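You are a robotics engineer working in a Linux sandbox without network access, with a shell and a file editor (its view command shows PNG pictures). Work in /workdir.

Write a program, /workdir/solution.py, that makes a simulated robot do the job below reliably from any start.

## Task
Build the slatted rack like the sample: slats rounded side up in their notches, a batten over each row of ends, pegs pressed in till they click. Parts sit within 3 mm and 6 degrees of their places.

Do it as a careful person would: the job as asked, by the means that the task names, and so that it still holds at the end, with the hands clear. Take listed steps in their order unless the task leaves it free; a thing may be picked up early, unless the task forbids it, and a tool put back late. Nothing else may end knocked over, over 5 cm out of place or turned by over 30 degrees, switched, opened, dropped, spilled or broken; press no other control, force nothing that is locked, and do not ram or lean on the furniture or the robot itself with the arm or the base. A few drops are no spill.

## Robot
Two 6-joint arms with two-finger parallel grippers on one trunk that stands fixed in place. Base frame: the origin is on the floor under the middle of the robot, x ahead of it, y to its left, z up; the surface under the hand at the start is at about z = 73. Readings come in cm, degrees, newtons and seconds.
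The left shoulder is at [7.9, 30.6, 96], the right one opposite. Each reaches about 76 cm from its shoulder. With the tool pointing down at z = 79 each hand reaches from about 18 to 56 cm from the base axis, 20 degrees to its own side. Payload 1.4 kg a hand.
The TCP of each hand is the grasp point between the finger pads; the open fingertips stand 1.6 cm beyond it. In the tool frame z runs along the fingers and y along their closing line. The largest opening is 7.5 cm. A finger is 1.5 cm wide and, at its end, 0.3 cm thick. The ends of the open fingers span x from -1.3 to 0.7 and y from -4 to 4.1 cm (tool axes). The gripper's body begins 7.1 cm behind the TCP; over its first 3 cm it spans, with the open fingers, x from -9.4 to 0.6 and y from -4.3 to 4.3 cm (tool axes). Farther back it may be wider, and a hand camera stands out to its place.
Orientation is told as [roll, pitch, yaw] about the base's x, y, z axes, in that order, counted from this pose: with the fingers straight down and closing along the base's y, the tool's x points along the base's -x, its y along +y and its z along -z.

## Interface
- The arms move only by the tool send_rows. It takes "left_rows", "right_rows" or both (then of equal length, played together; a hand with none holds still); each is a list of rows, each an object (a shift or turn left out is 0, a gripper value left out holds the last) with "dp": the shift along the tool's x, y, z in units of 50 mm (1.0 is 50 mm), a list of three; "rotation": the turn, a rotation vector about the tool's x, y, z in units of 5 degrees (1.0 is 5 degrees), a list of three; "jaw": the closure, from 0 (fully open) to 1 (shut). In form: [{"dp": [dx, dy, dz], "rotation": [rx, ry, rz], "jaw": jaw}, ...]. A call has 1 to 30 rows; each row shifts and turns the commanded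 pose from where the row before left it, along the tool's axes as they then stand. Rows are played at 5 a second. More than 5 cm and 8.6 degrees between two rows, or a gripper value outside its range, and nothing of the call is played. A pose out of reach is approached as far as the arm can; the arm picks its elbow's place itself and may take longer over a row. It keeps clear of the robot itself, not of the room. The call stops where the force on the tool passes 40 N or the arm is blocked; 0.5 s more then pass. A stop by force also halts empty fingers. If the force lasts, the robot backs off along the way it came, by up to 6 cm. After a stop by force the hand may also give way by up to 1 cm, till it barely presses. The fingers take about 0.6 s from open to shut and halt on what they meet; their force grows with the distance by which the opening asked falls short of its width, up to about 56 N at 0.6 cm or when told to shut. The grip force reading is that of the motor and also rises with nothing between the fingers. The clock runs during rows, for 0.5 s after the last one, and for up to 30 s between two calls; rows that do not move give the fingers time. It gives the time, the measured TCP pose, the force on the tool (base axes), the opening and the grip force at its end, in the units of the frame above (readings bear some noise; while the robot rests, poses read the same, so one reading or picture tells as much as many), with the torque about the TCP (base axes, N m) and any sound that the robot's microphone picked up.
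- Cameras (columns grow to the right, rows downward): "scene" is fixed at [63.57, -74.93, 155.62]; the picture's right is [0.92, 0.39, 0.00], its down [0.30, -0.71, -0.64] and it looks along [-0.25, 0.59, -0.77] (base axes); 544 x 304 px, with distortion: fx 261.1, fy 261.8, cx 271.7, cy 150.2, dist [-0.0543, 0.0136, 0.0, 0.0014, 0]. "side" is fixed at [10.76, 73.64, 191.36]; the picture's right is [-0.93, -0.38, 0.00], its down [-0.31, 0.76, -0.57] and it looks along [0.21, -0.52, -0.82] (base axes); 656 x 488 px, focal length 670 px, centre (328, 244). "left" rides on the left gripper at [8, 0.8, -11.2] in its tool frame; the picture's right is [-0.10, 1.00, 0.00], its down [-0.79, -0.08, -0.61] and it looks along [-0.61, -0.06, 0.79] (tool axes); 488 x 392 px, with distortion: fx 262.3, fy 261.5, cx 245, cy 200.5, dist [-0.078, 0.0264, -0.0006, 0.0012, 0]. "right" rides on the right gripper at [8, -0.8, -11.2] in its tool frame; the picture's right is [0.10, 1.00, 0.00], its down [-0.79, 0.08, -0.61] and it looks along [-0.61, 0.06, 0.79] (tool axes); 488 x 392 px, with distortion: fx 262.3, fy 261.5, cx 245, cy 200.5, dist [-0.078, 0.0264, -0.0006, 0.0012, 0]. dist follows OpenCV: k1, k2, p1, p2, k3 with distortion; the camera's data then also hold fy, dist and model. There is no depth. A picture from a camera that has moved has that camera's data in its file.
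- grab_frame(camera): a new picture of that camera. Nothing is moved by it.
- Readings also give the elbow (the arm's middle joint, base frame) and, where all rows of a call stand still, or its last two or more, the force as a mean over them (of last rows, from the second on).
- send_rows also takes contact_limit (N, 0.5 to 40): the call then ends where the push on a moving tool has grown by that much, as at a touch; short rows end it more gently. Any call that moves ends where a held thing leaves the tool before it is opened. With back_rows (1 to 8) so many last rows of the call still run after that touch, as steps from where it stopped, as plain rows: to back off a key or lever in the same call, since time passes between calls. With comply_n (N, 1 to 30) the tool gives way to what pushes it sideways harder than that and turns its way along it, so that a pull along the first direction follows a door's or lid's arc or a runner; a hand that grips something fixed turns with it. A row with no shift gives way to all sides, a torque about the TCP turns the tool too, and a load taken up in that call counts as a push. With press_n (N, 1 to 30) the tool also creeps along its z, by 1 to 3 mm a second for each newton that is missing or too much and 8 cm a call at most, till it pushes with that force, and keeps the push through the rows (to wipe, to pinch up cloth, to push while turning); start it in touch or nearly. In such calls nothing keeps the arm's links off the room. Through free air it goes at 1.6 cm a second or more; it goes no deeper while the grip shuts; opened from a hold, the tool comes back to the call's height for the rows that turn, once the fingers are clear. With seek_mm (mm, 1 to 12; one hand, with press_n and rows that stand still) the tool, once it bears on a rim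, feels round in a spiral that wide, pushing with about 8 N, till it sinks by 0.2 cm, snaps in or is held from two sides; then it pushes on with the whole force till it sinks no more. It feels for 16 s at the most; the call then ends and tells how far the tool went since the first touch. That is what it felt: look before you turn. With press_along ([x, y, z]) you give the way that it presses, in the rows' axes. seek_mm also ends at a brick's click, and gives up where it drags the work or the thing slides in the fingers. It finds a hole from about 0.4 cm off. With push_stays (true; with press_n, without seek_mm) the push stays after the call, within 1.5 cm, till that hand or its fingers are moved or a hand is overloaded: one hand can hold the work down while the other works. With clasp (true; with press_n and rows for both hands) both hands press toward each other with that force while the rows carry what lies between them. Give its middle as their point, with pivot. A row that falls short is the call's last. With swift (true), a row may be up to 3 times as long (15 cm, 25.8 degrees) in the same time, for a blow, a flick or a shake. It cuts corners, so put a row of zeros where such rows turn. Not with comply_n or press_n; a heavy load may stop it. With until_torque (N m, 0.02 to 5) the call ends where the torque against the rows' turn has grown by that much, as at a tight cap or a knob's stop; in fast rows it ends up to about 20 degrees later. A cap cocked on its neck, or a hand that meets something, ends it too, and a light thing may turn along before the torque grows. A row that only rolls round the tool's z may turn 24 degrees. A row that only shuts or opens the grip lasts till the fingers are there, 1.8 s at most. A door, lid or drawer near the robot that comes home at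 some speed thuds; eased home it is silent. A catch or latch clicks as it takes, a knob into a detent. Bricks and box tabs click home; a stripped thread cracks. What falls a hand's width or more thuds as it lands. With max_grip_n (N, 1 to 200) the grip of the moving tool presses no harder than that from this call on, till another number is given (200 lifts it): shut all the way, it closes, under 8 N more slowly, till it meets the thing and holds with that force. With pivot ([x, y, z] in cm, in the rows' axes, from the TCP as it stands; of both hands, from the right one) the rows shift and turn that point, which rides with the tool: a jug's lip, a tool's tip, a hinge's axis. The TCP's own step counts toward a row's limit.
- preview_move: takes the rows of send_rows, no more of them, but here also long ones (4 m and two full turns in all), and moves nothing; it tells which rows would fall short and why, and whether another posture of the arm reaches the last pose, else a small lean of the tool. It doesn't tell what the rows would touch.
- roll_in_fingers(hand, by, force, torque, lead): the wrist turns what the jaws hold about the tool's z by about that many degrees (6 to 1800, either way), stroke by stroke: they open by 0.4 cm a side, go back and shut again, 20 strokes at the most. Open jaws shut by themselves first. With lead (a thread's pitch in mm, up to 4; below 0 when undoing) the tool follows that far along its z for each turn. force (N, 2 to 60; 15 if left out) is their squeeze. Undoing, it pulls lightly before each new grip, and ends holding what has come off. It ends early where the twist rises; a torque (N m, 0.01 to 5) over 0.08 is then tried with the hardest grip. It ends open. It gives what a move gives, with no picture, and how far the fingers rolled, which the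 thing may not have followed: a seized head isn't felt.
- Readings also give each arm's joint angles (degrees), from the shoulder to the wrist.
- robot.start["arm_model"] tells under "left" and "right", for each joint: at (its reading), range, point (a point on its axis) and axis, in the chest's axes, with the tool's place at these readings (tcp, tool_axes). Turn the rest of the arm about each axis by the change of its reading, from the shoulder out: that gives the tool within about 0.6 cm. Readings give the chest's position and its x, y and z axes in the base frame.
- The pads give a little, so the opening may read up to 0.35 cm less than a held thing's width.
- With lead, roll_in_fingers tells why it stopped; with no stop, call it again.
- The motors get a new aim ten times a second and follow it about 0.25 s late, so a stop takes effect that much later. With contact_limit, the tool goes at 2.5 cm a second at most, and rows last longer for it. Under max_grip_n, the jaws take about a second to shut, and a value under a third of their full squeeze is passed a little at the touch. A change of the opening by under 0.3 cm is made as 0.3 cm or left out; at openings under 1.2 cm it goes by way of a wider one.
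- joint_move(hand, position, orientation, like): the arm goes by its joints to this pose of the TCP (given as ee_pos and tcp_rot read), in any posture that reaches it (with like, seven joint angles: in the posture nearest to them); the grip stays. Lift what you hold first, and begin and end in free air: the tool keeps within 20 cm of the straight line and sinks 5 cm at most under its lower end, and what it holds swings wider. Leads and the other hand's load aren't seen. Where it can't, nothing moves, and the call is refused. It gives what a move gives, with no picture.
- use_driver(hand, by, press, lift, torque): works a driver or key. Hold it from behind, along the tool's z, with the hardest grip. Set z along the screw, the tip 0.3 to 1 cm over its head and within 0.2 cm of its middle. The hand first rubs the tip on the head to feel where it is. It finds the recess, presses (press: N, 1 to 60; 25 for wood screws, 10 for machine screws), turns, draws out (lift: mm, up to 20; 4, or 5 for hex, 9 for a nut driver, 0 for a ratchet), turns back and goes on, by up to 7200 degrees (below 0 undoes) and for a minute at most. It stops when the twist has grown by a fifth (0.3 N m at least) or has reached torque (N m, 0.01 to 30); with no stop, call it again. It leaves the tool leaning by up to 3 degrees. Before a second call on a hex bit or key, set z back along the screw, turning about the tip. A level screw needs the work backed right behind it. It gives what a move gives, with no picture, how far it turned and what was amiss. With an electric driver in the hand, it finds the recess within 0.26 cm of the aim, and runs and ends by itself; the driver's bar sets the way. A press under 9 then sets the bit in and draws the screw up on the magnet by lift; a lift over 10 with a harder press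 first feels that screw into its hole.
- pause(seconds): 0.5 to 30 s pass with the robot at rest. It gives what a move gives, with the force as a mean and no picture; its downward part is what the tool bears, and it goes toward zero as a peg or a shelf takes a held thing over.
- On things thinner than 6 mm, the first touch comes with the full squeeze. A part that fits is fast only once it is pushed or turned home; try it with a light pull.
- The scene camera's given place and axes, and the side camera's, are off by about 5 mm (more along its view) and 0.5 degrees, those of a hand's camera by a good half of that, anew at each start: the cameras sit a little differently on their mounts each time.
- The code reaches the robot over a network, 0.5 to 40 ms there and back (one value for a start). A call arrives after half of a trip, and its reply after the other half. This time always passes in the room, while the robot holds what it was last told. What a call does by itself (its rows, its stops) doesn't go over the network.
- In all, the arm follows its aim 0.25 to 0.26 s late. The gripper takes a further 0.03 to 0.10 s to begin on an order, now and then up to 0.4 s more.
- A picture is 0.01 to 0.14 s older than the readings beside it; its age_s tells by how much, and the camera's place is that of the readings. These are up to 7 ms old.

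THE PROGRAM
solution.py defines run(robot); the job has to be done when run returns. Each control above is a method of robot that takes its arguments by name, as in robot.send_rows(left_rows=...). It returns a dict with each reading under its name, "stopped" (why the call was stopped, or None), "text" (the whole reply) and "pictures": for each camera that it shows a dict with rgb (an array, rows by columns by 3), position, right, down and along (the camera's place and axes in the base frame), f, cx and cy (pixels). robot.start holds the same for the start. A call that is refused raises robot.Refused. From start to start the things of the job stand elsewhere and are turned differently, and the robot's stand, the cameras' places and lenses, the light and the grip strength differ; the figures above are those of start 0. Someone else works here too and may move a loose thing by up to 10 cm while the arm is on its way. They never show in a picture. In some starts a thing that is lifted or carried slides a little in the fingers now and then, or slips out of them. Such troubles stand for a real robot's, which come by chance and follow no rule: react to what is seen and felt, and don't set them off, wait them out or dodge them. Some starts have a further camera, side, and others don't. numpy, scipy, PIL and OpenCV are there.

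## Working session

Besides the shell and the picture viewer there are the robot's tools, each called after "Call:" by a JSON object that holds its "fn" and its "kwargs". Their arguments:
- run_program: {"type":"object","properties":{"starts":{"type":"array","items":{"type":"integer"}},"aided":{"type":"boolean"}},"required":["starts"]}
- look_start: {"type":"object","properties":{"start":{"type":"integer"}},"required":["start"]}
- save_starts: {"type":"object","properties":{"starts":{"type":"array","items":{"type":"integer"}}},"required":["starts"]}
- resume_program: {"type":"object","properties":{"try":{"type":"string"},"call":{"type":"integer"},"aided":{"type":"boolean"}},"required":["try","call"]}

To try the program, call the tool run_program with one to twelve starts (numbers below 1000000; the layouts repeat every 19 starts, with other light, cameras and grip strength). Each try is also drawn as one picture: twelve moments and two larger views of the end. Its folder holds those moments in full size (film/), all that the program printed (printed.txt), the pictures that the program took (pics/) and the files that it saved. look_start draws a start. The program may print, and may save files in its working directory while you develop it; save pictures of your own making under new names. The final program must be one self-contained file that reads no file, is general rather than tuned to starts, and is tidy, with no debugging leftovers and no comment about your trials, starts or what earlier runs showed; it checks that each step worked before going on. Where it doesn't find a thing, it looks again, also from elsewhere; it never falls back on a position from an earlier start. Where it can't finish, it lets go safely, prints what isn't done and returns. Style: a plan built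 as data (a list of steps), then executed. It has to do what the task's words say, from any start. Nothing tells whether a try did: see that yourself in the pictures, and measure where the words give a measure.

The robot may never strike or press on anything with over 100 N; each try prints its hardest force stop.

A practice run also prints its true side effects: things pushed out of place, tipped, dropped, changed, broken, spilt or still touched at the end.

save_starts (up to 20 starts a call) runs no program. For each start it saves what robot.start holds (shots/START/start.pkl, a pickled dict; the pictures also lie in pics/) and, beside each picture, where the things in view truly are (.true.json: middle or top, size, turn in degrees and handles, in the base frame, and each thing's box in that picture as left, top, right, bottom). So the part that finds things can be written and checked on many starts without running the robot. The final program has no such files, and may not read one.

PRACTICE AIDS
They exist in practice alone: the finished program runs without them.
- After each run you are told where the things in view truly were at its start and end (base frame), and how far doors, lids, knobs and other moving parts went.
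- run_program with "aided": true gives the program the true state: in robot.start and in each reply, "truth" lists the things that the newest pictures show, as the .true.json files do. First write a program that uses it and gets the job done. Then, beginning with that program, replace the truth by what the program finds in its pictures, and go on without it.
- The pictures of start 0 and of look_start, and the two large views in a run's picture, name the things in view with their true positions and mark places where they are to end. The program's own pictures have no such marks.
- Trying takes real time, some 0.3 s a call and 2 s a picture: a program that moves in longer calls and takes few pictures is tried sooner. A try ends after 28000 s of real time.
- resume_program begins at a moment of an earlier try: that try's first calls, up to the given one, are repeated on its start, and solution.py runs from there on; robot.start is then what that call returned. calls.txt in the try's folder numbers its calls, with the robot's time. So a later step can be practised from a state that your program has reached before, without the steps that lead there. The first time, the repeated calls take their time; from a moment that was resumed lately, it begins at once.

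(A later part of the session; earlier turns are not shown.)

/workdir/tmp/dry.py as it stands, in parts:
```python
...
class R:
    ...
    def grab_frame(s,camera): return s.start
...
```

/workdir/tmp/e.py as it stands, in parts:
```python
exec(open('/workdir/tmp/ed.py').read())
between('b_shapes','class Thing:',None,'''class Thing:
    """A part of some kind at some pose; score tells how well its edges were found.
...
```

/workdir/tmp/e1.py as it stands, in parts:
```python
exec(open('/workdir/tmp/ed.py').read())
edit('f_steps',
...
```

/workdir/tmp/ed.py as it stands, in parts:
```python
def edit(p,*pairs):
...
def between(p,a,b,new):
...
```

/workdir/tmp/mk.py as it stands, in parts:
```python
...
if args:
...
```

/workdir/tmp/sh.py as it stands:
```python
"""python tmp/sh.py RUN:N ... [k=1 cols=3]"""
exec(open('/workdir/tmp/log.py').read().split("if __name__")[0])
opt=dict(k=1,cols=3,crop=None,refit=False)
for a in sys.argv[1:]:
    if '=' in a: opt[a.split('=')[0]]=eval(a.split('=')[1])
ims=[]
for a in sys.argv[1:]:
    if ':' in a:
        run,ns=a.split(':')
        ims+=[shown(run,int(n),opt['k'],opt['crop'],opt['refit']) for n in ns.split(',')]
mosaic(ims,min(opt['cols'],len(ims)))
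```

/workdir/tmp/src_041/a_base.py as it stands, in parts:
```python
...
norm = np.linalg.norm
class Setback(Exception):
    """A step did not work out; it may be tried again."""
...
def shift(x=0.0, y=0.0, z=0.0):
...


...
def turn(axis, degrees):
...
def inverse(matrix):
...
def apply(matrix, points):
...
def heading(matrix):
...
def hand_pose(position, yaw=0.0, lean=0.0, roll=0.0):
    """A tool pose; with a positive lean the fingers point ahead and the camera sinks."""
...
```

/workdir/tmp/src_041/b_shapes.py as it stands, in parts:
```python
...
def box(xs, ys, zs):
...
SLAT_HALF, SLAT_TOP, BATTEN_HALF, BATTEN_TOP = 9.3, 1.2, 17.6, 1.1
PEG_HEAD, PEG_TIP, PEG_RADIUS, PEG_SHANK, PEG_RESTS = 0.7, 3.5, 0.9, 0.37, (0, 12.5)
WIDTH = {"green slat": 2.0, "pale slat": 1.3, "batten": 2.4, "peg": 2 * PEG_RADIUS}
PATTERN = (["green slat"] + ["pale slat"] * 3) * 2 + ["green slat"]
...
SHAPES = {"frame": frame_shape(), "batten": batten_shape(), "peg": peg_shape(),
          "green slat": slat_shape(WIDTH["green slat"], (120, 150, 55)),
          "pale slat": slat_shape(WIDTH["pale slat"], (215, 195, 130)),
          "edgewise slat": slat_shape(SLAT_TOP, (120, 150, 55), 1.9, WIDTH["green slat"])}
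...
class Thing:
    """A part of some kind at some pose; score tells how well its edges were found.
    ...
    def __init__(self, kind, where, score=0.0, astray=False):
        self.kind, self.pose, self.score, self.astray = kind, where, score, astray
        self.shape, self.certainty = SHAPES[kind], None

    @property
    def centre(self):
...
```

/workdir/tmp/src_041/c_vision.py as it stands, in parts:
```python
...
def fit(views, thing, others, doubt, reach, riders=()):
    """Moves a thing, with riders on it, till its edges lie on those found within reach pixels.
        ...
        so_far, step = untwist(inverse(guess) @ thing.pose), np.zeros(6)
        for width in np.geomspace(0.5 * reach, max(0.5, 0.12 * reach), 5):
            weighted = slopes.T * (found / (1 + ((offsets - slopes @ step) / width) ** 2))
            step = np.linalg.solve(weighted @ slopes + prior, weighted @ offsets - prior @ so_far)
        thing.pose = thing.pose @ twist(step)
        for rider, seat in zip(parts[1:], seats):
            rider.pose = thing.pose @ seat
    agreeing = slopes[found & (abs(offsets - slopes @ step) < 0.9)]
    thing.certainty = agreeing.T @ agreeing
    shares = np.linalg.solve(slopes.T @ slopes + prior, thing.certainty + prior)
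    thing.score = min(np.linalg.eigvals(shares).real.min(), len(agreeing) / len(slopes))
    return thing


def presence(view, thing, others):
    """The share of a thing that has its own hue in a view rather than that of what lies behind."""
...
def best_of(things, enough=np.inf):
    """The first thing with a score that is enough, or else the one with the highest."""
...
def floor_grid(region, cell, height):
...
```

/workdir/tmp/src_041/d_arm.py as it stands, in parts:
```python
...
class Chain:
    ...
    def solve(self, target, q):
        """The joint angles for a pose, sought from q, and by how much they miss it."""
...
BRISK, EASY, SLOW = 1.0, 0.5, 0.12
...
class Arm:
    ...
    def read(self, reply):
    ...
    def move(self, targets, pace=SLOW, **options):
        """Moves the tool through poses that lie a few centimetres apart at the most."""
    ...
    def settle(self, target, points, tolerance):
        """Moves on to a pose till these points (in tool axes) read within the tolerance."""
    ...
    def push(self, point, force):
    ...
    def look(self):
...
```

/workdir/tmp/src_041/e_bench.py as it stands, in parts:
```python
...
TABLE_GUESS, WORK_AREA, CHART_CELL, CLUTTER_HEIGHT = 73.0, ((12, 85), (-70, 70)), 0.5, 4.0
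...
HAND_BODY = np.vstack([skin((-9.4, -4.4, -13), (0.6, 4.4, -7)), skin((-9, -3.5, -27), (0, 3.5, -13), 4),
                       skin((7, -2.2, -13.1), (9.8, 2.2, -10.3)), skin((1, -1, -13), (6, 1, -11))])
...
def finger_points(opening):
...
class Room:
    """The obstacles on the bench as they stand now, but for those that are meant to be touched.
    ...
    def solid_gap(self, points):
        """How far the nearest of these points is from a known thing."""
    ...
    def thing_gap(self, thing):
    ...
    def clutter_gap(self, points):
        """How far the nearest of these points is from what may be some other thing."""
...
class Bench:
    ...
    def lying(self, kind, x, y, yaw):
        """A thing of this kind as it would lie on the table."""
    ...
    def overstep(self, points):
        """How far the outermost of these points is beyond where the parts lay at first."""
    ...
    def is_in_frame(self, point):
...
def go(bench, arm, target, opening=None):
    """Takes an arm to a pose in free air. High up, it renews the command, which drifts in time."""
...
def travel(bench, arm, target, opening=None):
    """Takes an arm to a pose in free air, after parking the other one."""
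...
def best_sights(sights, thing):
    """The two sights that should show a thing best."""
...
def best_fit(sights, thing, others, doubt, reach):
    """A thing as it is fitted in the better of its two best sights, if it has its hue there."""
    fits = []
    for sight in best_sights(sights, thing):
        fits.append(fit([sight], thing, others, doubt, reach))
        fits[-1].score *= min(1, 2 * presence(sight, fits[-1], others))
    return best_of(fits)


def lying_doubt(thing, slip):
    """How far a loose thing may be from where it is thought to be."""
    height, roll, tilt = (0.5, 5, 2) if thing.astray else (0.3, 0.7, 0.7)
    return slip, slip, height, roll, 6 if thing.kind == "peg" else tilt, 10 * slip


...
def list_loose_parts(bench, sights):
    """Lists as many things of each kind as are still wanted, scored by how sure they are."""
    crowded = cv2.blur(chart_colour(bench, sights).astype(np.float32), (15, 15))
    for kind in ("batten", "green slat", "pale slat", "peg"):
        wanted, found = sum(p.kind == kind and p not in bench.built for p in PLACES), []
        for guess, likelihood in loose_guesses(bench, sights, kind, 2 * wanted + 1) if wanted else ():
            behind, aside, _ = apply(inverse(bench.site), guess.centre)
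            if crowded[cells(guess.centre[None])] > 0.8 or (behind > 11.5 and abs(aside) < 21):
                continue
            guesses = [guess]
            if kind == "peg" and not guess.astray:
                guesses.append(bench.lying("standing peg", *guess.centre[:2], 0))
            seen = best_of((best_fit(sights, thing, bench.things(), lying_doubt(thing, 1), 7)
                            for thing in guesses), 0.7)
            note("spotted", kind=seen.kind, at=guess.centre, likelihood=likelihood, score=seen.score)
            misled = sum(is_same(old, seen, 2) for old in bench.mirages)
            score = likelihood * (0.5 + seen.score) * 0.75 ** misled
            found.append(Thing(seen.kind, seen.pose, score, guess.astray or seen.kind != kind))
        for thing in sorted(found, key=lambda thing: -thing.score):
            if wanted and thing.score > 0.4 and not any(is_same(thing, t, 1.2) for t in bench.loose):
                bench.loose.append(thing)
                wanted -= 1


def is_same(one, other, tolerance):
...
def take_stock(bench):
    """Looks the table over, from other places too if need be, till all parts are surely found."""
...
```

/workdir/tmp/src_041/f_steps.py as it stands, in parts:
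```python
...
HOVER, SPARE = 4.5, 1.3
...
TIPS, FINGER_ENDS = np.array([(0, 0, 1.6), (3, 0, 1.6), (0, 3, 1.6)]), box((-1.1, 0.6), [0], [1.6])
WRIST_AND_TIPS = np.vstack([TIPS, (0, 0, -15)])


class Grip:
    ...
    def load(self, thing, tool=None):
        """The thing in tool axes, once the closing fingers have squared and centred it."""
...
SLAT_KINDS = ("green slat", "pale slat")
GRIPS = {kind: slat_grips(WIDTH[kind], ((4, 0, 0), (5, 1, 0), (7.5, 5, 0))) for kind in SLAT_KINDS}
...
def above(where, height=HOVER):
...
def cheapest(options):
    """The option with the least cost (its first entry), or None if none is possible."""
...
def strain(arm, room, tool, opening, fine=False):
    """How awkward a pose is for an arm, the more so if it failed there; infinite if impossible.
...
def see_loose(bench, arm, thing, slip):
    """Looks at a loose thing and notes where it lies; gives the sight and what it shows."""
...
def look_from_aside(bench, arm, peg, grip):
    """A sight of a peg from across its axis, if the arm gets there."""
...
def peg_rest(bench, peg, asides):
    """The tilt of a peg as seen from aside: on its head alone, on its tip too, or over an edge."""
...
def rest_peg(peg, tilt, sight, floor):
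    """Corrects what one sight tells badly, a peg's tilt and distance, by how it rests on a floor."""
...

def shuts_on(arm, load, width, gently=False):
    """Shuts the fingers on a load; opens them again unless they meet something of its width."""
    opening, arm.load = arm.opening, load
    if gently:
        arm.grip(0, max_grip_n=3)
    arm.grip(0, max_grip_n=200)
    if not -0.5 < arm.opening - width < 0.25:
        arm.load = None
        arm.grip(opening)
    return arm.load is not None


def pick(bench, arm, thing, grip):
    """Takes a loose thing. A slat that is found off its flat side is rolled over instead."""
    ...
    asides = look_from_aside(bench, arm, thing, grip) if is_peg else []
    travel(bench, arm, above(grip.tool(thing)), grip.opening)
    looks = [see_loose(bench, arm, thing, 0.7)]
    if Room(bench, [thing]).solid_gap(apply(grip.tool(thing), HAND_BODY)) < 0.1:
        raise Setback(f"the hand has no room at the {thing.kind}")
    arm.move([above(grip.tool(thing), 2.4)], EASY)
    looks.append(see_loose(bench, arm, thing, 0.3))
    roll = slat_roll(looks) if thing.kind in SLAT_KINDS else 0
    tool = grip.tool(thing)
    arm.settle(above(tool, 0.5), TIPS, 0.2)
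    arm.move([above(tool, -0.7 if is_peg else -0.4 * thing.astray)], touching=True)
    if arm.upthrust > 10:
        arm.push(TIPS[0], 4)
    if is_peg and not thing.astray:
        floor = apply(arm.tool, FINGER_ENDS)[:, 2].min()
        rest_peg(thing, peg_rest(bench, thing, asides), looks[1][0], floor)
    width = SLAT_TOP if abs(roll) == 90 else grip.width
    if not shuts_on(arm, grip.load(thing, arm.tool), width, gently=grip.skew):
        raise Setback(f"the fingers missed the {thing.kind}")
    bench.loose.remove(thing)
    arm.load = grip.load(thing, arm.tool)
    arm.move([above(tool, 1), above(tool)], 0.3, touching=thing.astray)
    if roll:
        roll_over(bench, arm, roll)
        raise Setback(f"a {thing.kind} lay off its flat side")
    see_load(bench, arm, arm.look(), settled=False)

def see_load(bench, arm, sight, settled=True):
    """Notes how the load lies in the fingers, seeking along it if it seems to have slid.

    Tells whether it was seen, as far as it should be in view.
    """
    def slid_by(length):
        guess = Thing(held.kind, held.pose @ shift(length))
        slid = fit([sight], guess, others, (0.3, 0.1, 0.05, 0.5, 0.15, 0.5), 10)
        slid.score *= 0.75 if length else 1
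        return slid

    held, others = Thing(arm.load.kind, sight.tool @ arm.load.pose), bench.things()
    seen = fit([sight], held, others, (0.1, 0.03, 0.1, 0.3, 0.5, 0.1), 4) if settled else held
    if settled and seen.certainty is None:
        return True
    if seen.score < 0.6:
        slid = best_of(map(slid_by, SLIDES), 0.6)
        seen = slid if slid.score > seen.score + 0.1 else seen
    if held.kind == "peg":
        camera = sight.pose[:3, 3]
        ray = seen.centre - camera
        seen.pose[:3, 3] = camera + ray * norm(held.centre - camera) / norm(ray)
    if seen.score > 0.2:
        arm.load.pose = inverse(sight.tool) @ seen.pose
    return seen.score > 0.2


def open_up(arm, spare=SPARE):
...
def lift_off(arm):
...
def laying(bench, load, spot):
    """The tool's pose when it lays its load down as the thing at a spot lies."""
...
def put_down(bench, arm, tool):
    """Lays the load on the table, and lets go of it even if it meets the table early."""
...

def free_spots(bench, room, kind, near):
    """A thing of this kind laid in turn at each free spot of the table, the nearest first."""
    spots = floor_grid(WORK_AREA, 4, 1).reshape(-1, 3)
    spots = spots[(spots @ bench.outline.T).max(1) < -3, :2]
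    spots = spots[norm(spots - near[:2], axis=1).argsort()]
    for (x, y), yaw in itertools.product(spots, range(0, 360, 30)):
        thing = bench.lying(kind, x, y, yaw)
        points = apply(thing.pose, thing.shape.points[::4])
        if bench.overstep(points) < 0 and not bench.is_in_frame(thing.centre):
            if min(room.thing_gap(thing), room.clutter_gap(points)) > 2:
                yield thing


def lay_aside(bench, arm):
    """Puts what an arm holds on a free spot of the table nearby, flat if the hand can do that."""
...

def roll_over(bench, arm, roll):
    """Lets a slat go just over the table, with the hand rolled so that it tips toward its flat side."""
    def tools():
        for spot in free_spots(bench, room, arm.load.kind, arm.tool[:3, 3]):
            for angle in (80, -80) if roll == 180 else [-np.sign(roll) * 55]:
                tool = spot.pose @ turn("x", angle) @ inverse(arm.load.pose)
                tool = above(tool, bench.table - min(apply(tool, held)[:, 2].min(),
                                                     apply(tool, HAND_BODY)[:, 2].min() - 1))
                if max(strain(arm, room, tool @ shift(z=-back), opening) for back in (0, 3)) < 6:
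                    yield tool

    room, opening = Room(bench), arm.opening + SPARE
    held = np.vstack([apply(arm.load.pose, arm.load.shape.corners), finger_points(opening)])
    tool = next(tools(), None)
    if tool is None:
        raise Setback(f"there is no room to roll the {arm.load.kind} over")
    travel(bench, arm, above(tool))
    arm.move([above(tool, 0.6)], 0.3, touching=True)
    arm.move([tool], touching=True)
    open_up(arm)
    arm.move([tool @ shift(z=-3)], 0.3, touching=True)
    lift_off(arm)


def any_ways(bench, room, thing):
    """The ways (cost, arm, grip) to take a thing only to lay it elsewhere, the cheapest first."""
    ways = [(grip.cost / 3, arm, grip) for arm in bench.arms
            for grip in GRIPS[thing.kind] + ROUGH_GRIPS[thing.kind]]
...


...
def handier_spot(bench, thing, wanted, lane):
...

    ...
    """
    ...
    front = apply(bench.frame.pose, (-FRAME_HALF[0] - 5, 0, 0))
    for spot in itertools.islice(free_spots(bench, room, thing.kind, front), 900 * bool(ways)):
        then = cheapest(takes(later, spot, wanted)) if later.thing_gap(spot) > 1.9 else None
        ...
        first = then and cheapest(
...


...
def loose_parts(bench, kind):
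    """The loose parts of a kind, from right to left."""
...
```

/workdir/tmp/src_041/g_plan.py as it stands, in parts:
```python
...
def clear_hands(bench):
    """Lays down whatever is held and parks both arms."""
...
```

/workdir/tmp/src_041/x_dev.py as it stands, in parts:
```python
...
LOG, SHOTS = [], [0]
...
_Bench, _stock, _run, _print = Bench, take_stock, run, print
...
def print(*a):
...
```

```bash
cd /workdir && cat > tmp/e42.py <<'E'
exec(open('tmp/ed.py').read())
edit('b_shapes',
("""        self.shape, self.certainty = SHAPES[kind], None
""","""        self.shape, self.certainty, self.share = SHAPES[kind], None, 0.0
"""))
edit('c_vision',
("""    thing.certainty = agreeing.T @ agreeing
    shares = np.linalg.solve(slopes.T @ slopes + prior, thing.certainty + prior)
    thing.score = min(np.linalg.eigvals(shares).real.min(), len(agreeing) / len(slopes))
""","""    thing.certainty, thing.share = agreeing.T @ agreeing, len(agreeing) / len(slopes)
    shares = np.linalg.solve(slopes.T @ slopes + prior, thing.certainty + prior)
    thing.score = min(np.linalg.eigvals(shares).real.min(), thing.share)
"""))
edit('e_bench',
('''    """A thing as it is fitted in the better of its two best sights, if it has its hue there."""
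    fits = []
    for sight in best_sights(sights, thing):
        fits.append(fit([sight], thing, others, doubt, reach))
        fits[-1].score *= min(1, 2 * presence(sight, fits[-1], others))
    return best_of(fits)
''','''    """A thing as it is fitted in the better of its two best sights, if it has its hue there.

    A slat's sides count for something even if an end is lost against a pale background.
    """
    def fitted(sight):
        seen = fit([sight], thing, others, doubt, reach)
        if thing.kind.endswith("slat"):
            seen.score = max(seen.score, seen.share - 0.35)
        seen.score *= min(1, 2 * presence(sight, seen, others))
        return seen

    return best_of(map(fitted, best_sights(sights, thing)))
'''),
("""            score = likelihood * (0.5 + seen.score) * 0.75 ** misled
            found.append(Thing(seen.kind, seen.pose, score, guess.astray or seen.kind != kind))
        for thing in sorted(found, key=lambda thing: -thing.score):
            if wanted and thing.score > 0.4 and not any(is_same(thing, t, 1.2) for t in bench.loose):
""","""            score, astray = likelihood * (0.5 + seen.score), guess.astray or seen.kind != kind
            if score * 0.75 ** (misled * astray) > 0.4:
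                found.append(Thing(seen.kind, seen.pose, score * 0.75 ** misled, astray))
        for thing in sorted(found, key=lambda thing: -thing.score):
            if wanted and not any(is_same(thing, other, 1.2) for other in bench.loose):
"""))
edit('f_steps',
("""    tool = grip.tool(thing)
    arm.settle(above(tool, 0.5), TIPS, 0.2)
    arm.move([above(tool, -0.7 if is_peg else -0.4 * thing.astray)], touching=True)
    if arm.upthrust > 10:
        arm.push(TIPS[0], 4)
""","""    tool, on_side = grip.tool(thing), abs(roll) == 90
    arm.settle(above(tool, 0.5), TIPS, 0.2)
    arm.move([above(tool, -0.7 if is_peg else -0.4 * (thing.astray or on_side))], touching=True)
    if arm.upthrust > (6 if on_side else 10):
        arm.push(TIPS[0], 4)
    if on_side:
        arm.move([above(arm.tool, grip.width / 2)])
"""),
("""    width = SLAT_TOP if abs(roll) == 90 else grip.width
""","""    width = SLAT_TOP if on_side else grip.width
"""))
between('f_steps','def roll_over','def any_ways','''def roll_over(bench, arm, roll):
    """Stands a slat on an edge, with the hand rolled so that it tips over once it is let go."""
    def tools():
        tipping = np.degrees(np.arctan(1.1 / WIDTH[arm.load.kind])) + 9
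        for spot in free_spots(bench, room, arm.load.kind, arm.tool[:3, 3]):
            for angle in (80, -80) if roll == 180 else [-np.sign(roll) * tipping]:
                tool = spot.pose @ turn("x", angle) @ inverse(arm.load.pose)
                tool = above(tool, bench.table - min(apply(tool, edges)[:, 2].min(),
                                                     apply(tool, HAND_BODY)[:, 2].min() - 1))
                if max(strain(arm, room, tool @ shift(z=-back), opening) for back in (0, 3)) < 6:
                    yield tool

    room, opening = Room(bench), arm.opening + 0.5
    edges = apply(arm.load.pose, SLAT_EDGES * (1, arm.opening, 1))
    tool = next(tools(), None)
    if tool is None:
        raise Setback(f"there is no room to roll the {arm.load.kind} over")
    travel(bench, arm, above(tool))
    arm.move([above(tool, 0.6)], 0.3, touching=True)
    arm.move([above(tool, -0.1)], touching=True)
    open_up(arm, 0.4)
    arm.move([tool @ shift(z=-3)], touching=True)
    lift_off(arm)


''')
edit('f_steps',("""WRIST_AND_TIPS = np.vstack([TIPS, (0, 0, -15)])
""","""WRIST_AND_TIPS = np.vstack([TIPS, (0, 0, -15)])
SLAT_EDGES = box((-SLAT_HALF, SLAT_HALF), (-0.5, 0.5), [0])
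"""))
E
python tmp/e42.py; cat tmp/ed.py
cat > tmp/x_roll.py <<'E'
_roll=slat_roll
ROLLS=[]; SCRAMBLE=[None]
def slat_roll(looks):
    r=_roll(looks); ROLLS.append(r); return r
def scramble(bench,arm,angle,height):
    room=Room(bench); held=np.vstack([apply(arm.load.pose, arm.load.shape.corners), finger_points(3)])
    for spot in free_spots(bench, room, arm.load.kind, np.array([42,-28*(arm.side=='right')+28*(arm.side=='left'),0])):
        tool=spot.pose @ turn("x", angle) @ inverse(arm.load.pose)
        tool = above(tool, height+bench.table - min(apply(tool, held)[:, 2].min(), apply(tool, HAND_BODY)[:, 2].min() - 1))
        if max(strain(arm, room, tool @ shift(z=-back), 3) for back in (0, 3)) < 6: break
    else:
        return lay_aside(bench,arm)
    travel(bench, arm, above(tool)); arm.move([tool],0.3,touching=True); open_up(arm)
    arm.move([tool @ shift(z=-3)], 0.3, touching=True); lift_off(arm)
def work_round(bench):
    clear_hands(bench); take_stock(bench); t0=time.time(); rng=np.random.default_rng(1)
    def truth(kind):
        tr=bench.arms[0].robot.grab_frame(camera='scene')['truth']
        return [(t['centre'],t['yaw']) for t in tr if t['name'].endswith(kind)]
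    for kind in ('pale slat','green slat'):
        thing=min(loose_parts(bench,kind),key=lambda t:norm(t.centre[:2]-(42,-28)))
        for n in range(16):
            before=truth(kind)
            way=any_ways(bench,Room(bench,[thing]),thing)
            way=[w for w in way if w[2] in GRIPS[kind]] or way
            if not way: _print('no way'); break
            _,arm,grip=way[0]; ROLLS.clear()
            try:
                pick(bench,arm,thing,grip)
                a=rng.choice([-1,1])*rng.choice([70,85,100]); h=rng.choice([0,1.5])
                _print(f'{kind[0]}{SHOTS[0]} flat, scramble {a},{h};',end=' '); scramble(bench,arm,a,h)
            except Setback as e:
                _print(f'{kind[0]}{SHOTS[0]} {ROLLS} lean {grip.lean} {str(e)[-22:]};',end=' ')
            arm.tried=[]
            clear_hands(bench)
            now=truth(kind)
            moved=[t for t in now if all(norm(np.subtract(t[0],b[0]))>0.05 for b in before)] or [min(now,key=lambda t:norm(t[0]-thing.centre))]
            (x,y,z),yaw=moved[0]
            bench.loose=[t for t in bench.loose if t is not thing and norm(t.centre[:2]-(x,y))>1.5]
            thing=bench.lying(kind,x,y,(yaw+180)%180-90); thing.score=1; bench.loose.append(thing); _print(f'z{z:.1f}',end=' ')
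    return True
E
python tmp/mk.py 041_start36 "seat_slat slat 1 from" 0 tmp/x_roll.py; python - <<'E'
import pickle
L=pickle.load(open('/workdir/runs/041_start36/log.pkl','rb'))
print([e['truth'] for e in L if e['tag']=='look'][0][3])
E
```

```text
def edit(p,*pairs):
    p='/workdir/src/'+p+'.py'; s=open(p).read()
    for a,b in pairs:
        assert s.count(a)>=1,(p,a[:60]); s=s.replace(a,b)
    open(p,'w').write(s)
def between(p,a,b,new):
    p='/workdir/src/'+p+'.py'; s=open(p).read(); i=s.index(a); j=s.index(b,i) if b else len(s); open(p,'w').write(s[:i]+new+s[j:])
resume 041_start36 call 48
{'name': 'narrow pale slat', 'centre': [35.4, 46.7, 73.6], 'size': [1.3, 18.6, 1.2], 'yaw': 92.0, 'tilt': 0, 'foot_top_z': [73.0, 74.2]}
```

```bash
cd /workdir && sed -i "s/return \[(t\['centre'\],t\['yaw'\]) for/return [(t['centre'],(t['yaw'],t['tilt'])) for/; s/(x,y,z),yaw=moved\[0\]/(x,y,z),(yaw,tilt)=moved[0]/; s/_print(f'z{z:.1f}',end=' ')/_print(f'tilt{tilt}',end=' ')/" tmp/x_roll.py && python tmp/mk.py 041_start36 "seat_slat slat 1 from" 0 tmp/x_roll.py
```

```text
resume 041_start36 call 48
```

Call:
{"fn": "resume_program", "kwargs": {"try": "041_start36", "call": 48, "aided": true}}

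```text
start 36: the program ran to its end; ended at 303 s after 166 calls; force stops 0; side effects: none; picture: runs/042_start36/film.png
truly, at the start (base frame, cm): notched rack frame middle [46.1, 8.4, 74.5], turned -92.0 degrees; wide green slat middle [36.1, 37.4, 73.6], turned -99.0 degrees; narrow pale slat middle [46.5, 53.3, 73.6], turned 83.0 degrees; narrow pale slat middle [35.4, 46.7, 73.6], turned 92.0 degrees; narrow pale slat middle [46.0, 42.6, 73.6], turned -91.0 degrees; wide green slat middle [44.4, -22.7, 73.6], turned -82.0 degrees; narrow pale slat middle [41.2, 30.6, 73.6], turned 97.0 degrees; narrow pale slat middle [46.4, -12.8, 73.6], turned -92.0 degrees; narrow pale slat middle [44.7, -17.0, 73.6], turned -90.0 degrees; wide green slat middle [42.1, -30.9, 73.6], turned 78.0 degrees; dark batten middle [26.5, 14.6, 73.5], turned -91.0 degrees; dark batten middle [31.1, 6.4, 73.5], turned -90.0 degrees; wooden peg middle [22.9, -32.6, 73.9], turned 135.0 degrees; wooden peg middle [23.3, -26.8, 73.9], turned 40.0 degrees; wooden peg middle [24.0, -21.7, 73.7], turned 70.0 degrees; wooden peg middle [21.2, -2.5, 73.7], turned -40.0 degrees
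truly, at the end (base frame, cm): 
[stock 10: 15+0] p13 flat, scramble -85,1.5; tilt0 p16 flat, scramble 70,0.0; p16 [0] lean 22 put the pale slat down; | 16  there is no room to put pale slat down| [stock 26: 15+0] p28 [180] lean 22 s missed the pale slat; tilt132 p30 [180] lean 22 s missed the pale slat; tilt132 p32 [180] lean 22 s missed the pale slat; tilt180 p34 [180] lean 22 oll the pale slat over; Traceback (most recent call last):
  File "solution.py", line 2399, in run
    try: _run(Counting(robot))
         ~~~~^^^^^^^^^^^^^^^^^
  File "solution.py", line 2333, in run
    while idle_rounds < PATIENCE and not attempt(work_round, bench):
                                         ~~~~~~~^^^^^^^^^^^^^^^^^^^
  File "solution.py", line 2315, in attempt
    return action(bench)
  File "solution.py", line 2439, in work_round
    moved=[t for t in now if all(norm(np.subtract(t[0],b[0]))>0.05 for b in before)] or [min(now,key=lambda t:norm(t[0]-thing.centre))]
                                                                                         ~~~^^^^^^^^^^^^^^^^^^^^^^^^^^^^^^^^^^^^^^^^^^
ValueError: min() iterable argument is empty
```

```bash
cd /workdir && python tmp/log.py 042_start36 list 0 40 setback rings 2>/dev/null | cut -c1-140; python - <<'E'
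import pickle
L=pickle.load(open('/workdir/runs/042_start36/log.pkl','rb'))
last=None
for e in L:
    if e['tag'] in('send','look') and e.get('truth') is not None:
        now=[(t['centre'],t['yaw'],t['tilt']) for t in e['truth'] if 'pale' in t['name'] and t['centre'][1]<0]
        if now!=last: print(e['shot'],e['tag'],e.get('opening'),now)
        last=now
E
python tmp/sh.py 042_start36:27,28,30,32,33,34 k=1 cols=3
```

```text
12 rings marks=[0.47999998927116394, 0.49000000953674316, 0.4000000059604645]
15 rings marks=[0.5199999809265137, 0.5199999809265137, 0.5]
16 setback why=Setback: there is no room to put the pale slat down
28 rings marks=[0.019999999552965164, 0.019999999552965164, 0.029999999329447746]
30 rings marks=[0.019999999552965164, 0.03999999910593033, 0.019999999552965164]
32 rings marks=[0.019999999552965164, 0.03999999910593033, 0.029999999329447746]
34 rings marks=[0.029999999329447746, 0.019999999552965164, 0.019999999552965164]
0 send 7.5 [([46.4, -12.8, 73.6], -92.0, 0), ([44.7, -17.0, 73.6], -90.0, 0)]
12 send 1.18 [([46.4, -12.8, 73.6], -92.0, 0), ([44.3, -17.2, 77.7], -90.0, 1)]
13 send 1.18 [([46.4, -12.8, 73.6], -92.0, 0), ([45.3, -17.8, 78.2], -90.0, 0)]
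13 send 1.18 [([46.4, -12.8, 73.6], -92.0, 0), ([45.6, -17.6, 74.5], -89.0, 0)]
13 send 1.18 [([46.4, -12.8, 73.6], -92.0, 0), ([45.7, -17.6, 73.7], -89.0, 0)]
13 send 2.58 [([46.4, -12.8, 73.6], -92.0, 0), ([45.7, -17.6, 73.6], -89.0, 0)]
15 send 1.18 [([46.4, -12.8, 73.6], -92.0, 0), ([45.7, -17.6, 73.6], -90.0, 0)]
15 send 1.18 [([46.4, -12.8, 73.6], -92.0, 0), ([45.6, -17.8, 77.8], -90.0, 0)]
16 send 0.0 [([46.4, -12.8, 73.6], -92.0, 0), ([44.4, -19.5, 73.7], 89.0, 132)]
32 send 0.0 [([46.4, -12.8, 73.6], -92.0, 0), ([44.4, -18.9, 73.6], 89.0, 180)]
34 send 1.2 [([46.4, -12.8, 73.6], -92.0, 0), ([44.1, -18.9, 77.6], 89.0, 179)]
34 send 1.2 [([46.4, -12.8, 73.6], -92.0, 0), ([44.2, -18.9, 77.6], 89.0, 179)]
34 send 1.2 [([46.4, -12.8, 73.6], -92.0, 0), ([44.5, -17.7, 78.6], 90.0, 180)]
34 send 1.2 [([46.4, -12.8, 73.6], -92.0, 0), ([44.5, -17.6, 74.6], 91.0, 180)]
34 send 1.2 [([46.4, -12.8, 73.6], -92.0, 0), ([44.4, -17.6, 73.9], 91.0, 180)]
34 send 2.6 []Traceback (most recent call last):
  File "/workdir/tmp/sh.py", line 11, in <module>
    mosaic(ims,min(opt['cols'],len(ims)))
    ~~~~~~^^^^^^^^^^^^^^^^^^^^^^^^^^^^^^^
  File "<string>", line 8, in mosaic
    return _nx.concatenate(arrs, 1, dtype=dtype, casting=casting)
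           ~~~~~~~~~~~~~~~^^^^^^^^^^^^^^^^^^^^^^^^^^^^^^^^^^^^^^^
ValueError: all the input array dimensions except for the concatenation axis must match exactly, but along dimension 0, the array at index 0 has size 304 and the array at index 1 has size 392
```

View /workdir/tmp/a.png

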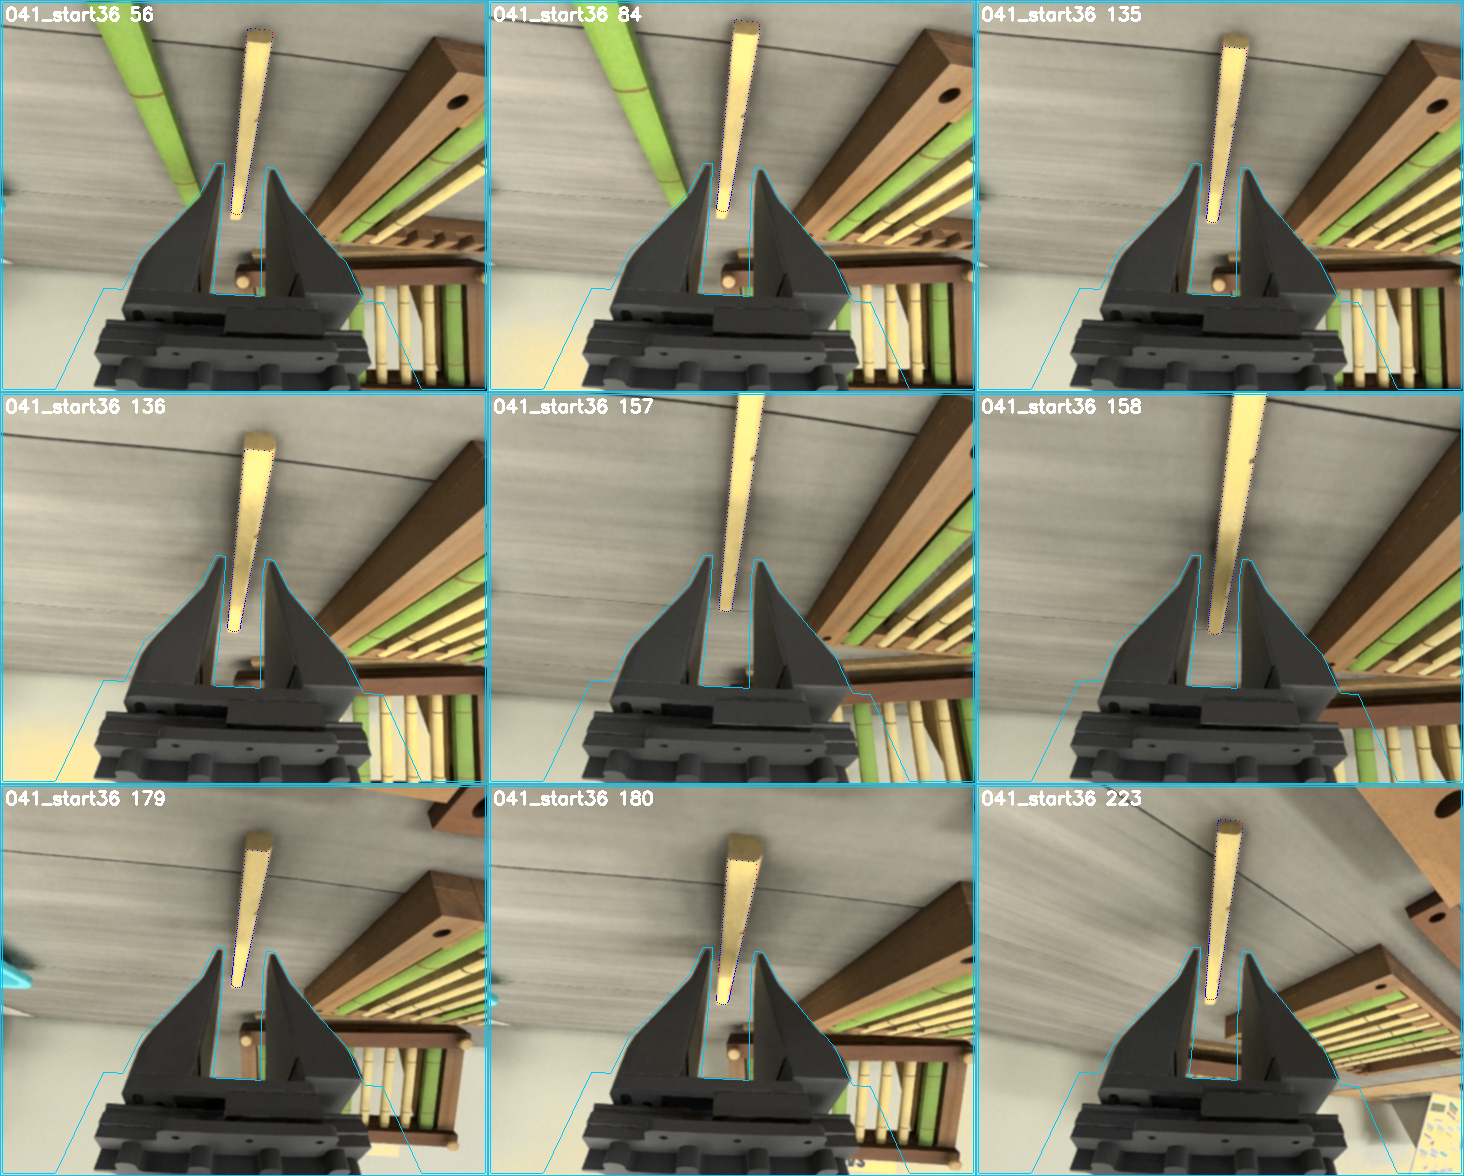

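```bash
cd /workdir && cat > tmp/e43.py <<'E'
exec(open('tmp/ed.py').read())
between('f_steps','def shuts_on','def see_load','''def shuts_on(arm, load, width, excess=0.25, gently=False):
    """Shuts the fingers on a load; opens them again unless they meet something of its width."""
    opening, arm.load = arm.opening, load
    if gently:
        arm.grip(0, max_grip_n=3)
    arm.grip(0, max_grip_n=200)
    if not -0.5 < arm.opening - width < excess:
        arm.load = None
        arm.grip(opening)
    return arm.load is not None


def take(bench, arm, thing, grip):
    """Lifts a loose thing; gives its roll. A slat that has some is held by its upper half."""
    is_peg = thing.kind == "peg"
    arm.tried.append(grip.tool(thing))
    asides = look_from_aside(bench, arm, thing, grip) if is_peg else []
    travel(bench, arm, above(grip.tool(thing)), grip.opening)
    looks = [see_loose(bench, arm, thing, 0.7)]
    if Room(bench, [thing]).solid_gap(apply(grip.tool(thing), HAND_BODY)) < 0.1:
        raise Setback(f"the hand has no room at the {thing.kind}")
    arm.move([above(grip.tool(thing), 2.4)], EASY)
    looks.append(see_loose(bench, arm, thing, 0.3))
    tool, roll = grip.tool(thing), slat_roll(looks) if thing.kind in SLAT_KINDS else 0
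    arm.settle(above(tool, 0.5), TIPS, 0.2)
    arm.move([above(tool, -0.7 if is_peg else -0.4 if thing.astray or roll else 0)], touching=True)
    if arm.upthrust > (6 if roll else 10):
        arm.push(TIPS[0], 4)
    if is_peg and not thing.astray:
        floor = apply(arm.tool, FINGER_ENDS)[:, 2].min()
        rest_peg(thing, peg_rest(bench, thing, asides), looks[1][0], floor)
    if roll:
        arm.move([above(arm.tool, (SLAT_TOP if roll == 180 else grip.width) / 2)])
    widths = (SLAT_TOP, grip.width) if roll else (grip.width, 0.25)
    if not shuts_on(arm, grip.load(thing, arm.tool), *widths, gently=grip.skew):
        raise Setback(f"the fingers missed the {thing.kind}")
    bench.loose.remove(thing)
    arm.load = grip.load(thing, arm.tool)
    arm.move([above(tool, 1), above(tool)], 0.3, touching=thing.astray)
    return roll


def pick(bench, arm, thing, grip):
    """Takes a loose thing. A slat that is found off its flat side is rolled over instead."""
    for rolls in range(6):
        roll = take(bench, arm, thing, grip)
        if not roll:
            break
        thing = roll_over(bench, arm, roll)
    if roll or rolls:
        raise Setback(f"a {thing.kind} lay off its flat side")
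    see_load(bench, arm, arm.look(), settled=False)


''')
between('f_steps','def free_spots','def any_ways','''def free_spots(bench, room, kind, near, gaps=(2, 0.7)):
    """A thing of this kind laid in turn at each free spot, the roomy and near ones first."""
    spots = floor_grid(WORK_AREA, 4, 1).reshape(-1, 3)
    spots = spots[(spots @ bench.outline.T).max(1) < -3, :2]
    spots = spots[norm(spots - near[:2], axis=1).argsort()]
    for gap, (x, y), yaw in itertools.product(gaps, spots, range(0, 360, 30)):
        thing = bench.lying(kind, x, y, yaw)
        points = apply(thing.pose, thing.shape.points[::4])
        if bench.overstep(points) < 0 and not bench.is_in_frame(thing.centre):
            if min(room.thing_gap(thing), room.clutter_gap(points)) > gap:
                yield thing


def lay_aside(bench, arm):
    """Puts what an arm holds on a free spot of the table nearby, flat if the hand can do that."""
    room, options = Room(bench), []
    for flat in free_spots(bench, room, arm.load.kind, arm.tool[:3, 3]):
        aslant = Thing(flat.kind, hand_pose(flat.centre, heading(flat.pose), 15) @ arm.load.pose)
        for cost, spot in ((20, aslant), (0, flat)):
            tool = laying(bench, arm.load, spot)
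            options.append((cost + strain(arm, room, tool, arm.opening + SPARE, fine=True), tool))
        if options[-1][0] < 5:
            break
    best = cheapest(options)
    if not best:
        raise Setback(f"there is no room to put the {arm.load.kind} down")
    put_down(bench, arm, best[1])


def roll_over(bench, arm, roll):
    """Stands a slat on an edge, with the hand rolled so that it tips over once it is let go.

    Gives the slat as it then lies.
    """
    def release(spot):
        tool = spot.pose @ turn("x", -np.sign(roll) * angle) @ inverse(arm.load.pose)
        lowest = min(apply(tool, edges)[:, 2].min(), apply(tool, HAND_BODY)[:, 2].min() - 1)
        return above(tool, bench.table - lowest + DROP[0])

    room, opening, options = Room(bench), arm.opening + 0.5, []
    angle = TIPPING[arm.load.kind] + DROP[1]
    edges = apply(arm.load.pose, SLAT_EDGES * (1, arm.opening, 1))
    for spot in free_spots(bench, room, arm.load.kind, arm.tool[:3, 3]):
        tools = (release(spot) @ shift(z=-back) for back in (0, 3))
        options.append((max(strain(arm, room, tool, opening) for tool in tools), spot))
        if options[-1][0] < 6:
            break
    best = cheapest(options)
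    if not best:
        raise Setback(f"there is no room to roll the {arm.load.kind} over")
    spot, tool = best[1], release(best[1])
    travel(bench, arm, above(tool))
    arm.move([above(tool, 0.6)], 0.3, touching=True)
    arm.move([above(tool, -0.1)], touching=True)
    open_up(arm, 0.4)
    arm.move([tool @ shift(z=-3)], touching=True)
    lift_off(arm)
    bench.loose.append(spot)
    return spot


''')
edit('f_steps',
("itertools.islice(free_spots(bench, room, thing.kind, front), 900 * bool(ways))","itertools.islice(free_spots(bench, room, thing.kind, front, [2]), 900 * bool(ways))"),
("""SLAT_EDGES = box((-SLAT_HALF, SLAT_HALF), (-0.5, 0.5), [0])
""","""SLAT_EDGES = box((-SLAT_HALF, SLAT_HALF), (-0.5, 0.5), [0])
TIPPING = {"green slat": 38, "pale slat": 49}       # degrees that take a slat off its side
DROP = [0, 0]
"""))
E
python tmp/e43.py
cat > tmp/x_roll.py <<'E'
def work_round(bench):
    clear_hands(bench); take_stock(bench); rng=np.random.default_rng(1); robot=bench.arms[0].robot
    def truth(arm,thing):
        arm.move([above(arm.tool,2)],0.5); arm.look()
        tr=[t for t in arm.reply.get('truth') or [] if t['name'].endswith(thing.kind)]
        t=min(tr,key=lambda t:norm(t['centre']-thing.centre)) if tr else None
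        return t
    for kind,count in (('pale slat',16),('green slat',16)):
        thing=min(loose_parts(bench,kind),key=lambda t:norm(t.centre[:2]-(42,-28)))
        for n in range(count):
            try:
                way=any_ways(bench,Room(bench,[thing]),thing)
                way=[w for w in way if w[2] in GRIPS[kind]] or way
                _,arm,grip=way[0]
                roll=take(bench,arm,thing,grip); o=arm.opening
                DROP[:]=0,0
                if not roll or (roll==180 and kind=='green slat'):
                    DROP[:]=int(rng.choice([2,3.5,5])),int(rng.choice([0,15,30]))
                    
                _print(f'{kind[0]}{SHOTS[0]} r{roll} o{o} l{grip.lean} {DROP if DROP[0] else ""}',end=' ')
                thing=roll_over(bench,arm,roll or 180)
                t=truth(arm,thing); d=apply(inverse(thing.pose),np.array(t['centre']))
                _print(f"-> {t['tilt']} d{d[0]:.1f},{d[1]:.1f};",end=' ')
                if DROP[0]:
                    yaw=t['yaw']-90; yaw+=180*round((heading(thing.pose)-yaw)/180); thing.pose=bench.lying(kind,*t['centre'][:2],yaw).pose
            except Exception as e:
                _print(f'!{SHOTS[0]} {str(e)[-40:]};',end=' ')
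                clear_hands(bench); take_stock(bench)
                thing=min(loose_parts(bench,kind),key=lambda t:norm(t.centre-thing.centre))
            for a in bench.arms: a.tried=[]
    return True
E
python tmp/mk.py 041_start36 "seat_slat slat 8 from" 0 tmp/x_roll.py
```

```text
resume 041_start36 call 366
```

Call:
{"fn": "resume_program", "kwargs": {"try": "041_start36", "call": 366, "aided": true}}

```text
start 36: the program ran to its end; ended at 4082 s after 1723 calls; force stops 0; side effects: none; picture: runs/043_start36/film.png
truly, at the start (base frame, cm): notched rack frame middle [46.1, 8.4, 74.5], turned -92.0 degrees; wide green slat middle [36.1, 37.4, 73.6], turned -99.0 degrees; narrow pale slat middle [46.5, 53.3, 73.6], turned 83.0 degrees; narrow pale slat middle [35.4, 46.7, 73.6], turned 92.0 degrees; narrow pale slat middle [46.0, 42.6, 73.6], turned -91.0 degrees; wide green slat middle [44.4, -22.7, 73.6], turned -82.0 degrees; narrow pale slat middle [41.2, 30.6, 73.6], turned 97.0 degrees; narrow pale slat middle [46.4, -12.8, 73.6], turned -92.0 degrees; narrow pale slat middle [44.7, -17.0, 73.6], turned -90.0 degrees; wide green slat middle [42.1, -30.9, 73.6], turned 78.0 degrees; dark batten middle [26.5, 14.6, 73.5], turned -91.0 degrees; dark batten middle [31.1, 6.4, 73.5], turned -90.0 degrees; wooden peg middle [22.9, -32.6, 73.9], turned 135.0 degrees; wooden peg middle [23.3, -26.8, 73.9], turned 40.0 degrees; wooden peg middle [24.0, -21.7, 73.7], turned 70.0 degrees; wooden peg middle [21.2, -2.5, 73.7], turned -40.0 degrees
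truly, at the end (base frame, cm): 
[stock 20: 9+6] p22 r0 o1.18 l22 [3, 15] -> 90 d0.5,0.8; p25 r-90 o1.06 l22  -> 90 d0.5,0.2; p28 r-90 o1.06 l22  -> 90 d0.4,0.4; p31 r-90 o1.06 l22  -> 90 d-0.2,0.2; p34 r-90 o1.08 l22  -> 90 d0.4,0.5; p37 r-90 o1.06 l22  -> 180 d-0.2,1.4; p40 r180 o1.18 l22  !41 'NoneType' object is not subscriptable; [stock 61: 10+4] p63 r180 o1.18 l22  !64 'NoneType' object is not subscriptable; [stock 84: 9+4] p86 r180 o1.18 l22  -> 161 d0.9,0.9; p89 r180 o1.13 l22  !89 e commanded pose is now the measured one; [stock 109: 10+4] p111 r180 o1.18 l22  -> 161 d0.7,0.8; !114 the fingers missed the pale slat; [stock 134: 10+4] p136 r180 o1.18 l22  -> 161 d0.8,0.6; p139 r180 o1.13 l22  !140 'NoneType' object is not subscriptable; [stock 160: 10+4] p162 r180 o1.18 l22  -> 180 d1.0,0.5; p165 r180 o1.18 l22  !166 'NoneType' object is not subscriptable; [stock 186: 10+4] g188 r0 o1.89 l12 [5, 30] !189 'NoneType' object is not subscriptable; [stock 209: 9+4] g211 r0 o1.89 l12 [2, 0] !212 'NoneType' object is not subscriptable; [stock 232: 10+4] g234 r0 o1.88 l22 [5, 30] !235 'NoneType' object is not subscriptable; [stock 255: 10+4] g257 r0 o1.88 l22 [2, 0] !258 'NoneType' object is not subscriptable; [stock 278: 9+4] g280 r0 o1.88 l22 [5, 15] !281 'NoneType' object is not subscriptable; [stock 301: 9+4] g303 r0 o1.9 l12 [2, 30] !304 'NoneType' object is not subscriptable; [stock 324: 9+4] g326 r0 o1.88 l22 [2, 15] !327 'NoneType' object is not subscriptable; [stock 347: 9+4] g349 r0 o1.88 l22 [3, 15] !350 'NoneType' object is not subscriptable; [stock 370: 9+4] g372 r0 o1.88 l22 [2, 0] !373 'NoneType' object is not subscriptable; [stock 393: 10+4] g395 r0 o1.88 l22 [5, 30] !396 'NoneType' object is not subscriptable; [stock 416: 10+4] g418 r0 o1.88 l22 [5, 15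] !419 'NoneType' object is not subscriptable; [stock 439: 10+4] g441 r90 o1.06 l22  !442 'NoneType' object is not subscriptable; [stock 462: 10+4] g464 r0 o1.9 l22 [5, 0] !465 'NoneType' object is not subscriptable; [stock 485: 10+4] g487 r0 o1.88 l22 [3, 30] !488 'NoneType' object is not subscriptable; [stock 508: 9+4] g510 r0 o1.88 l22 [2, 0] !511 'NoneType' object is not subscriptable; [stock 531: 10+4] g533 r0 o1.88 l22 [2, 15] !534 'NoneType' object is not subscriptable; [stock 554: 10+4] | 554 near left peg), press_peg (near left peg), lay_out|
```

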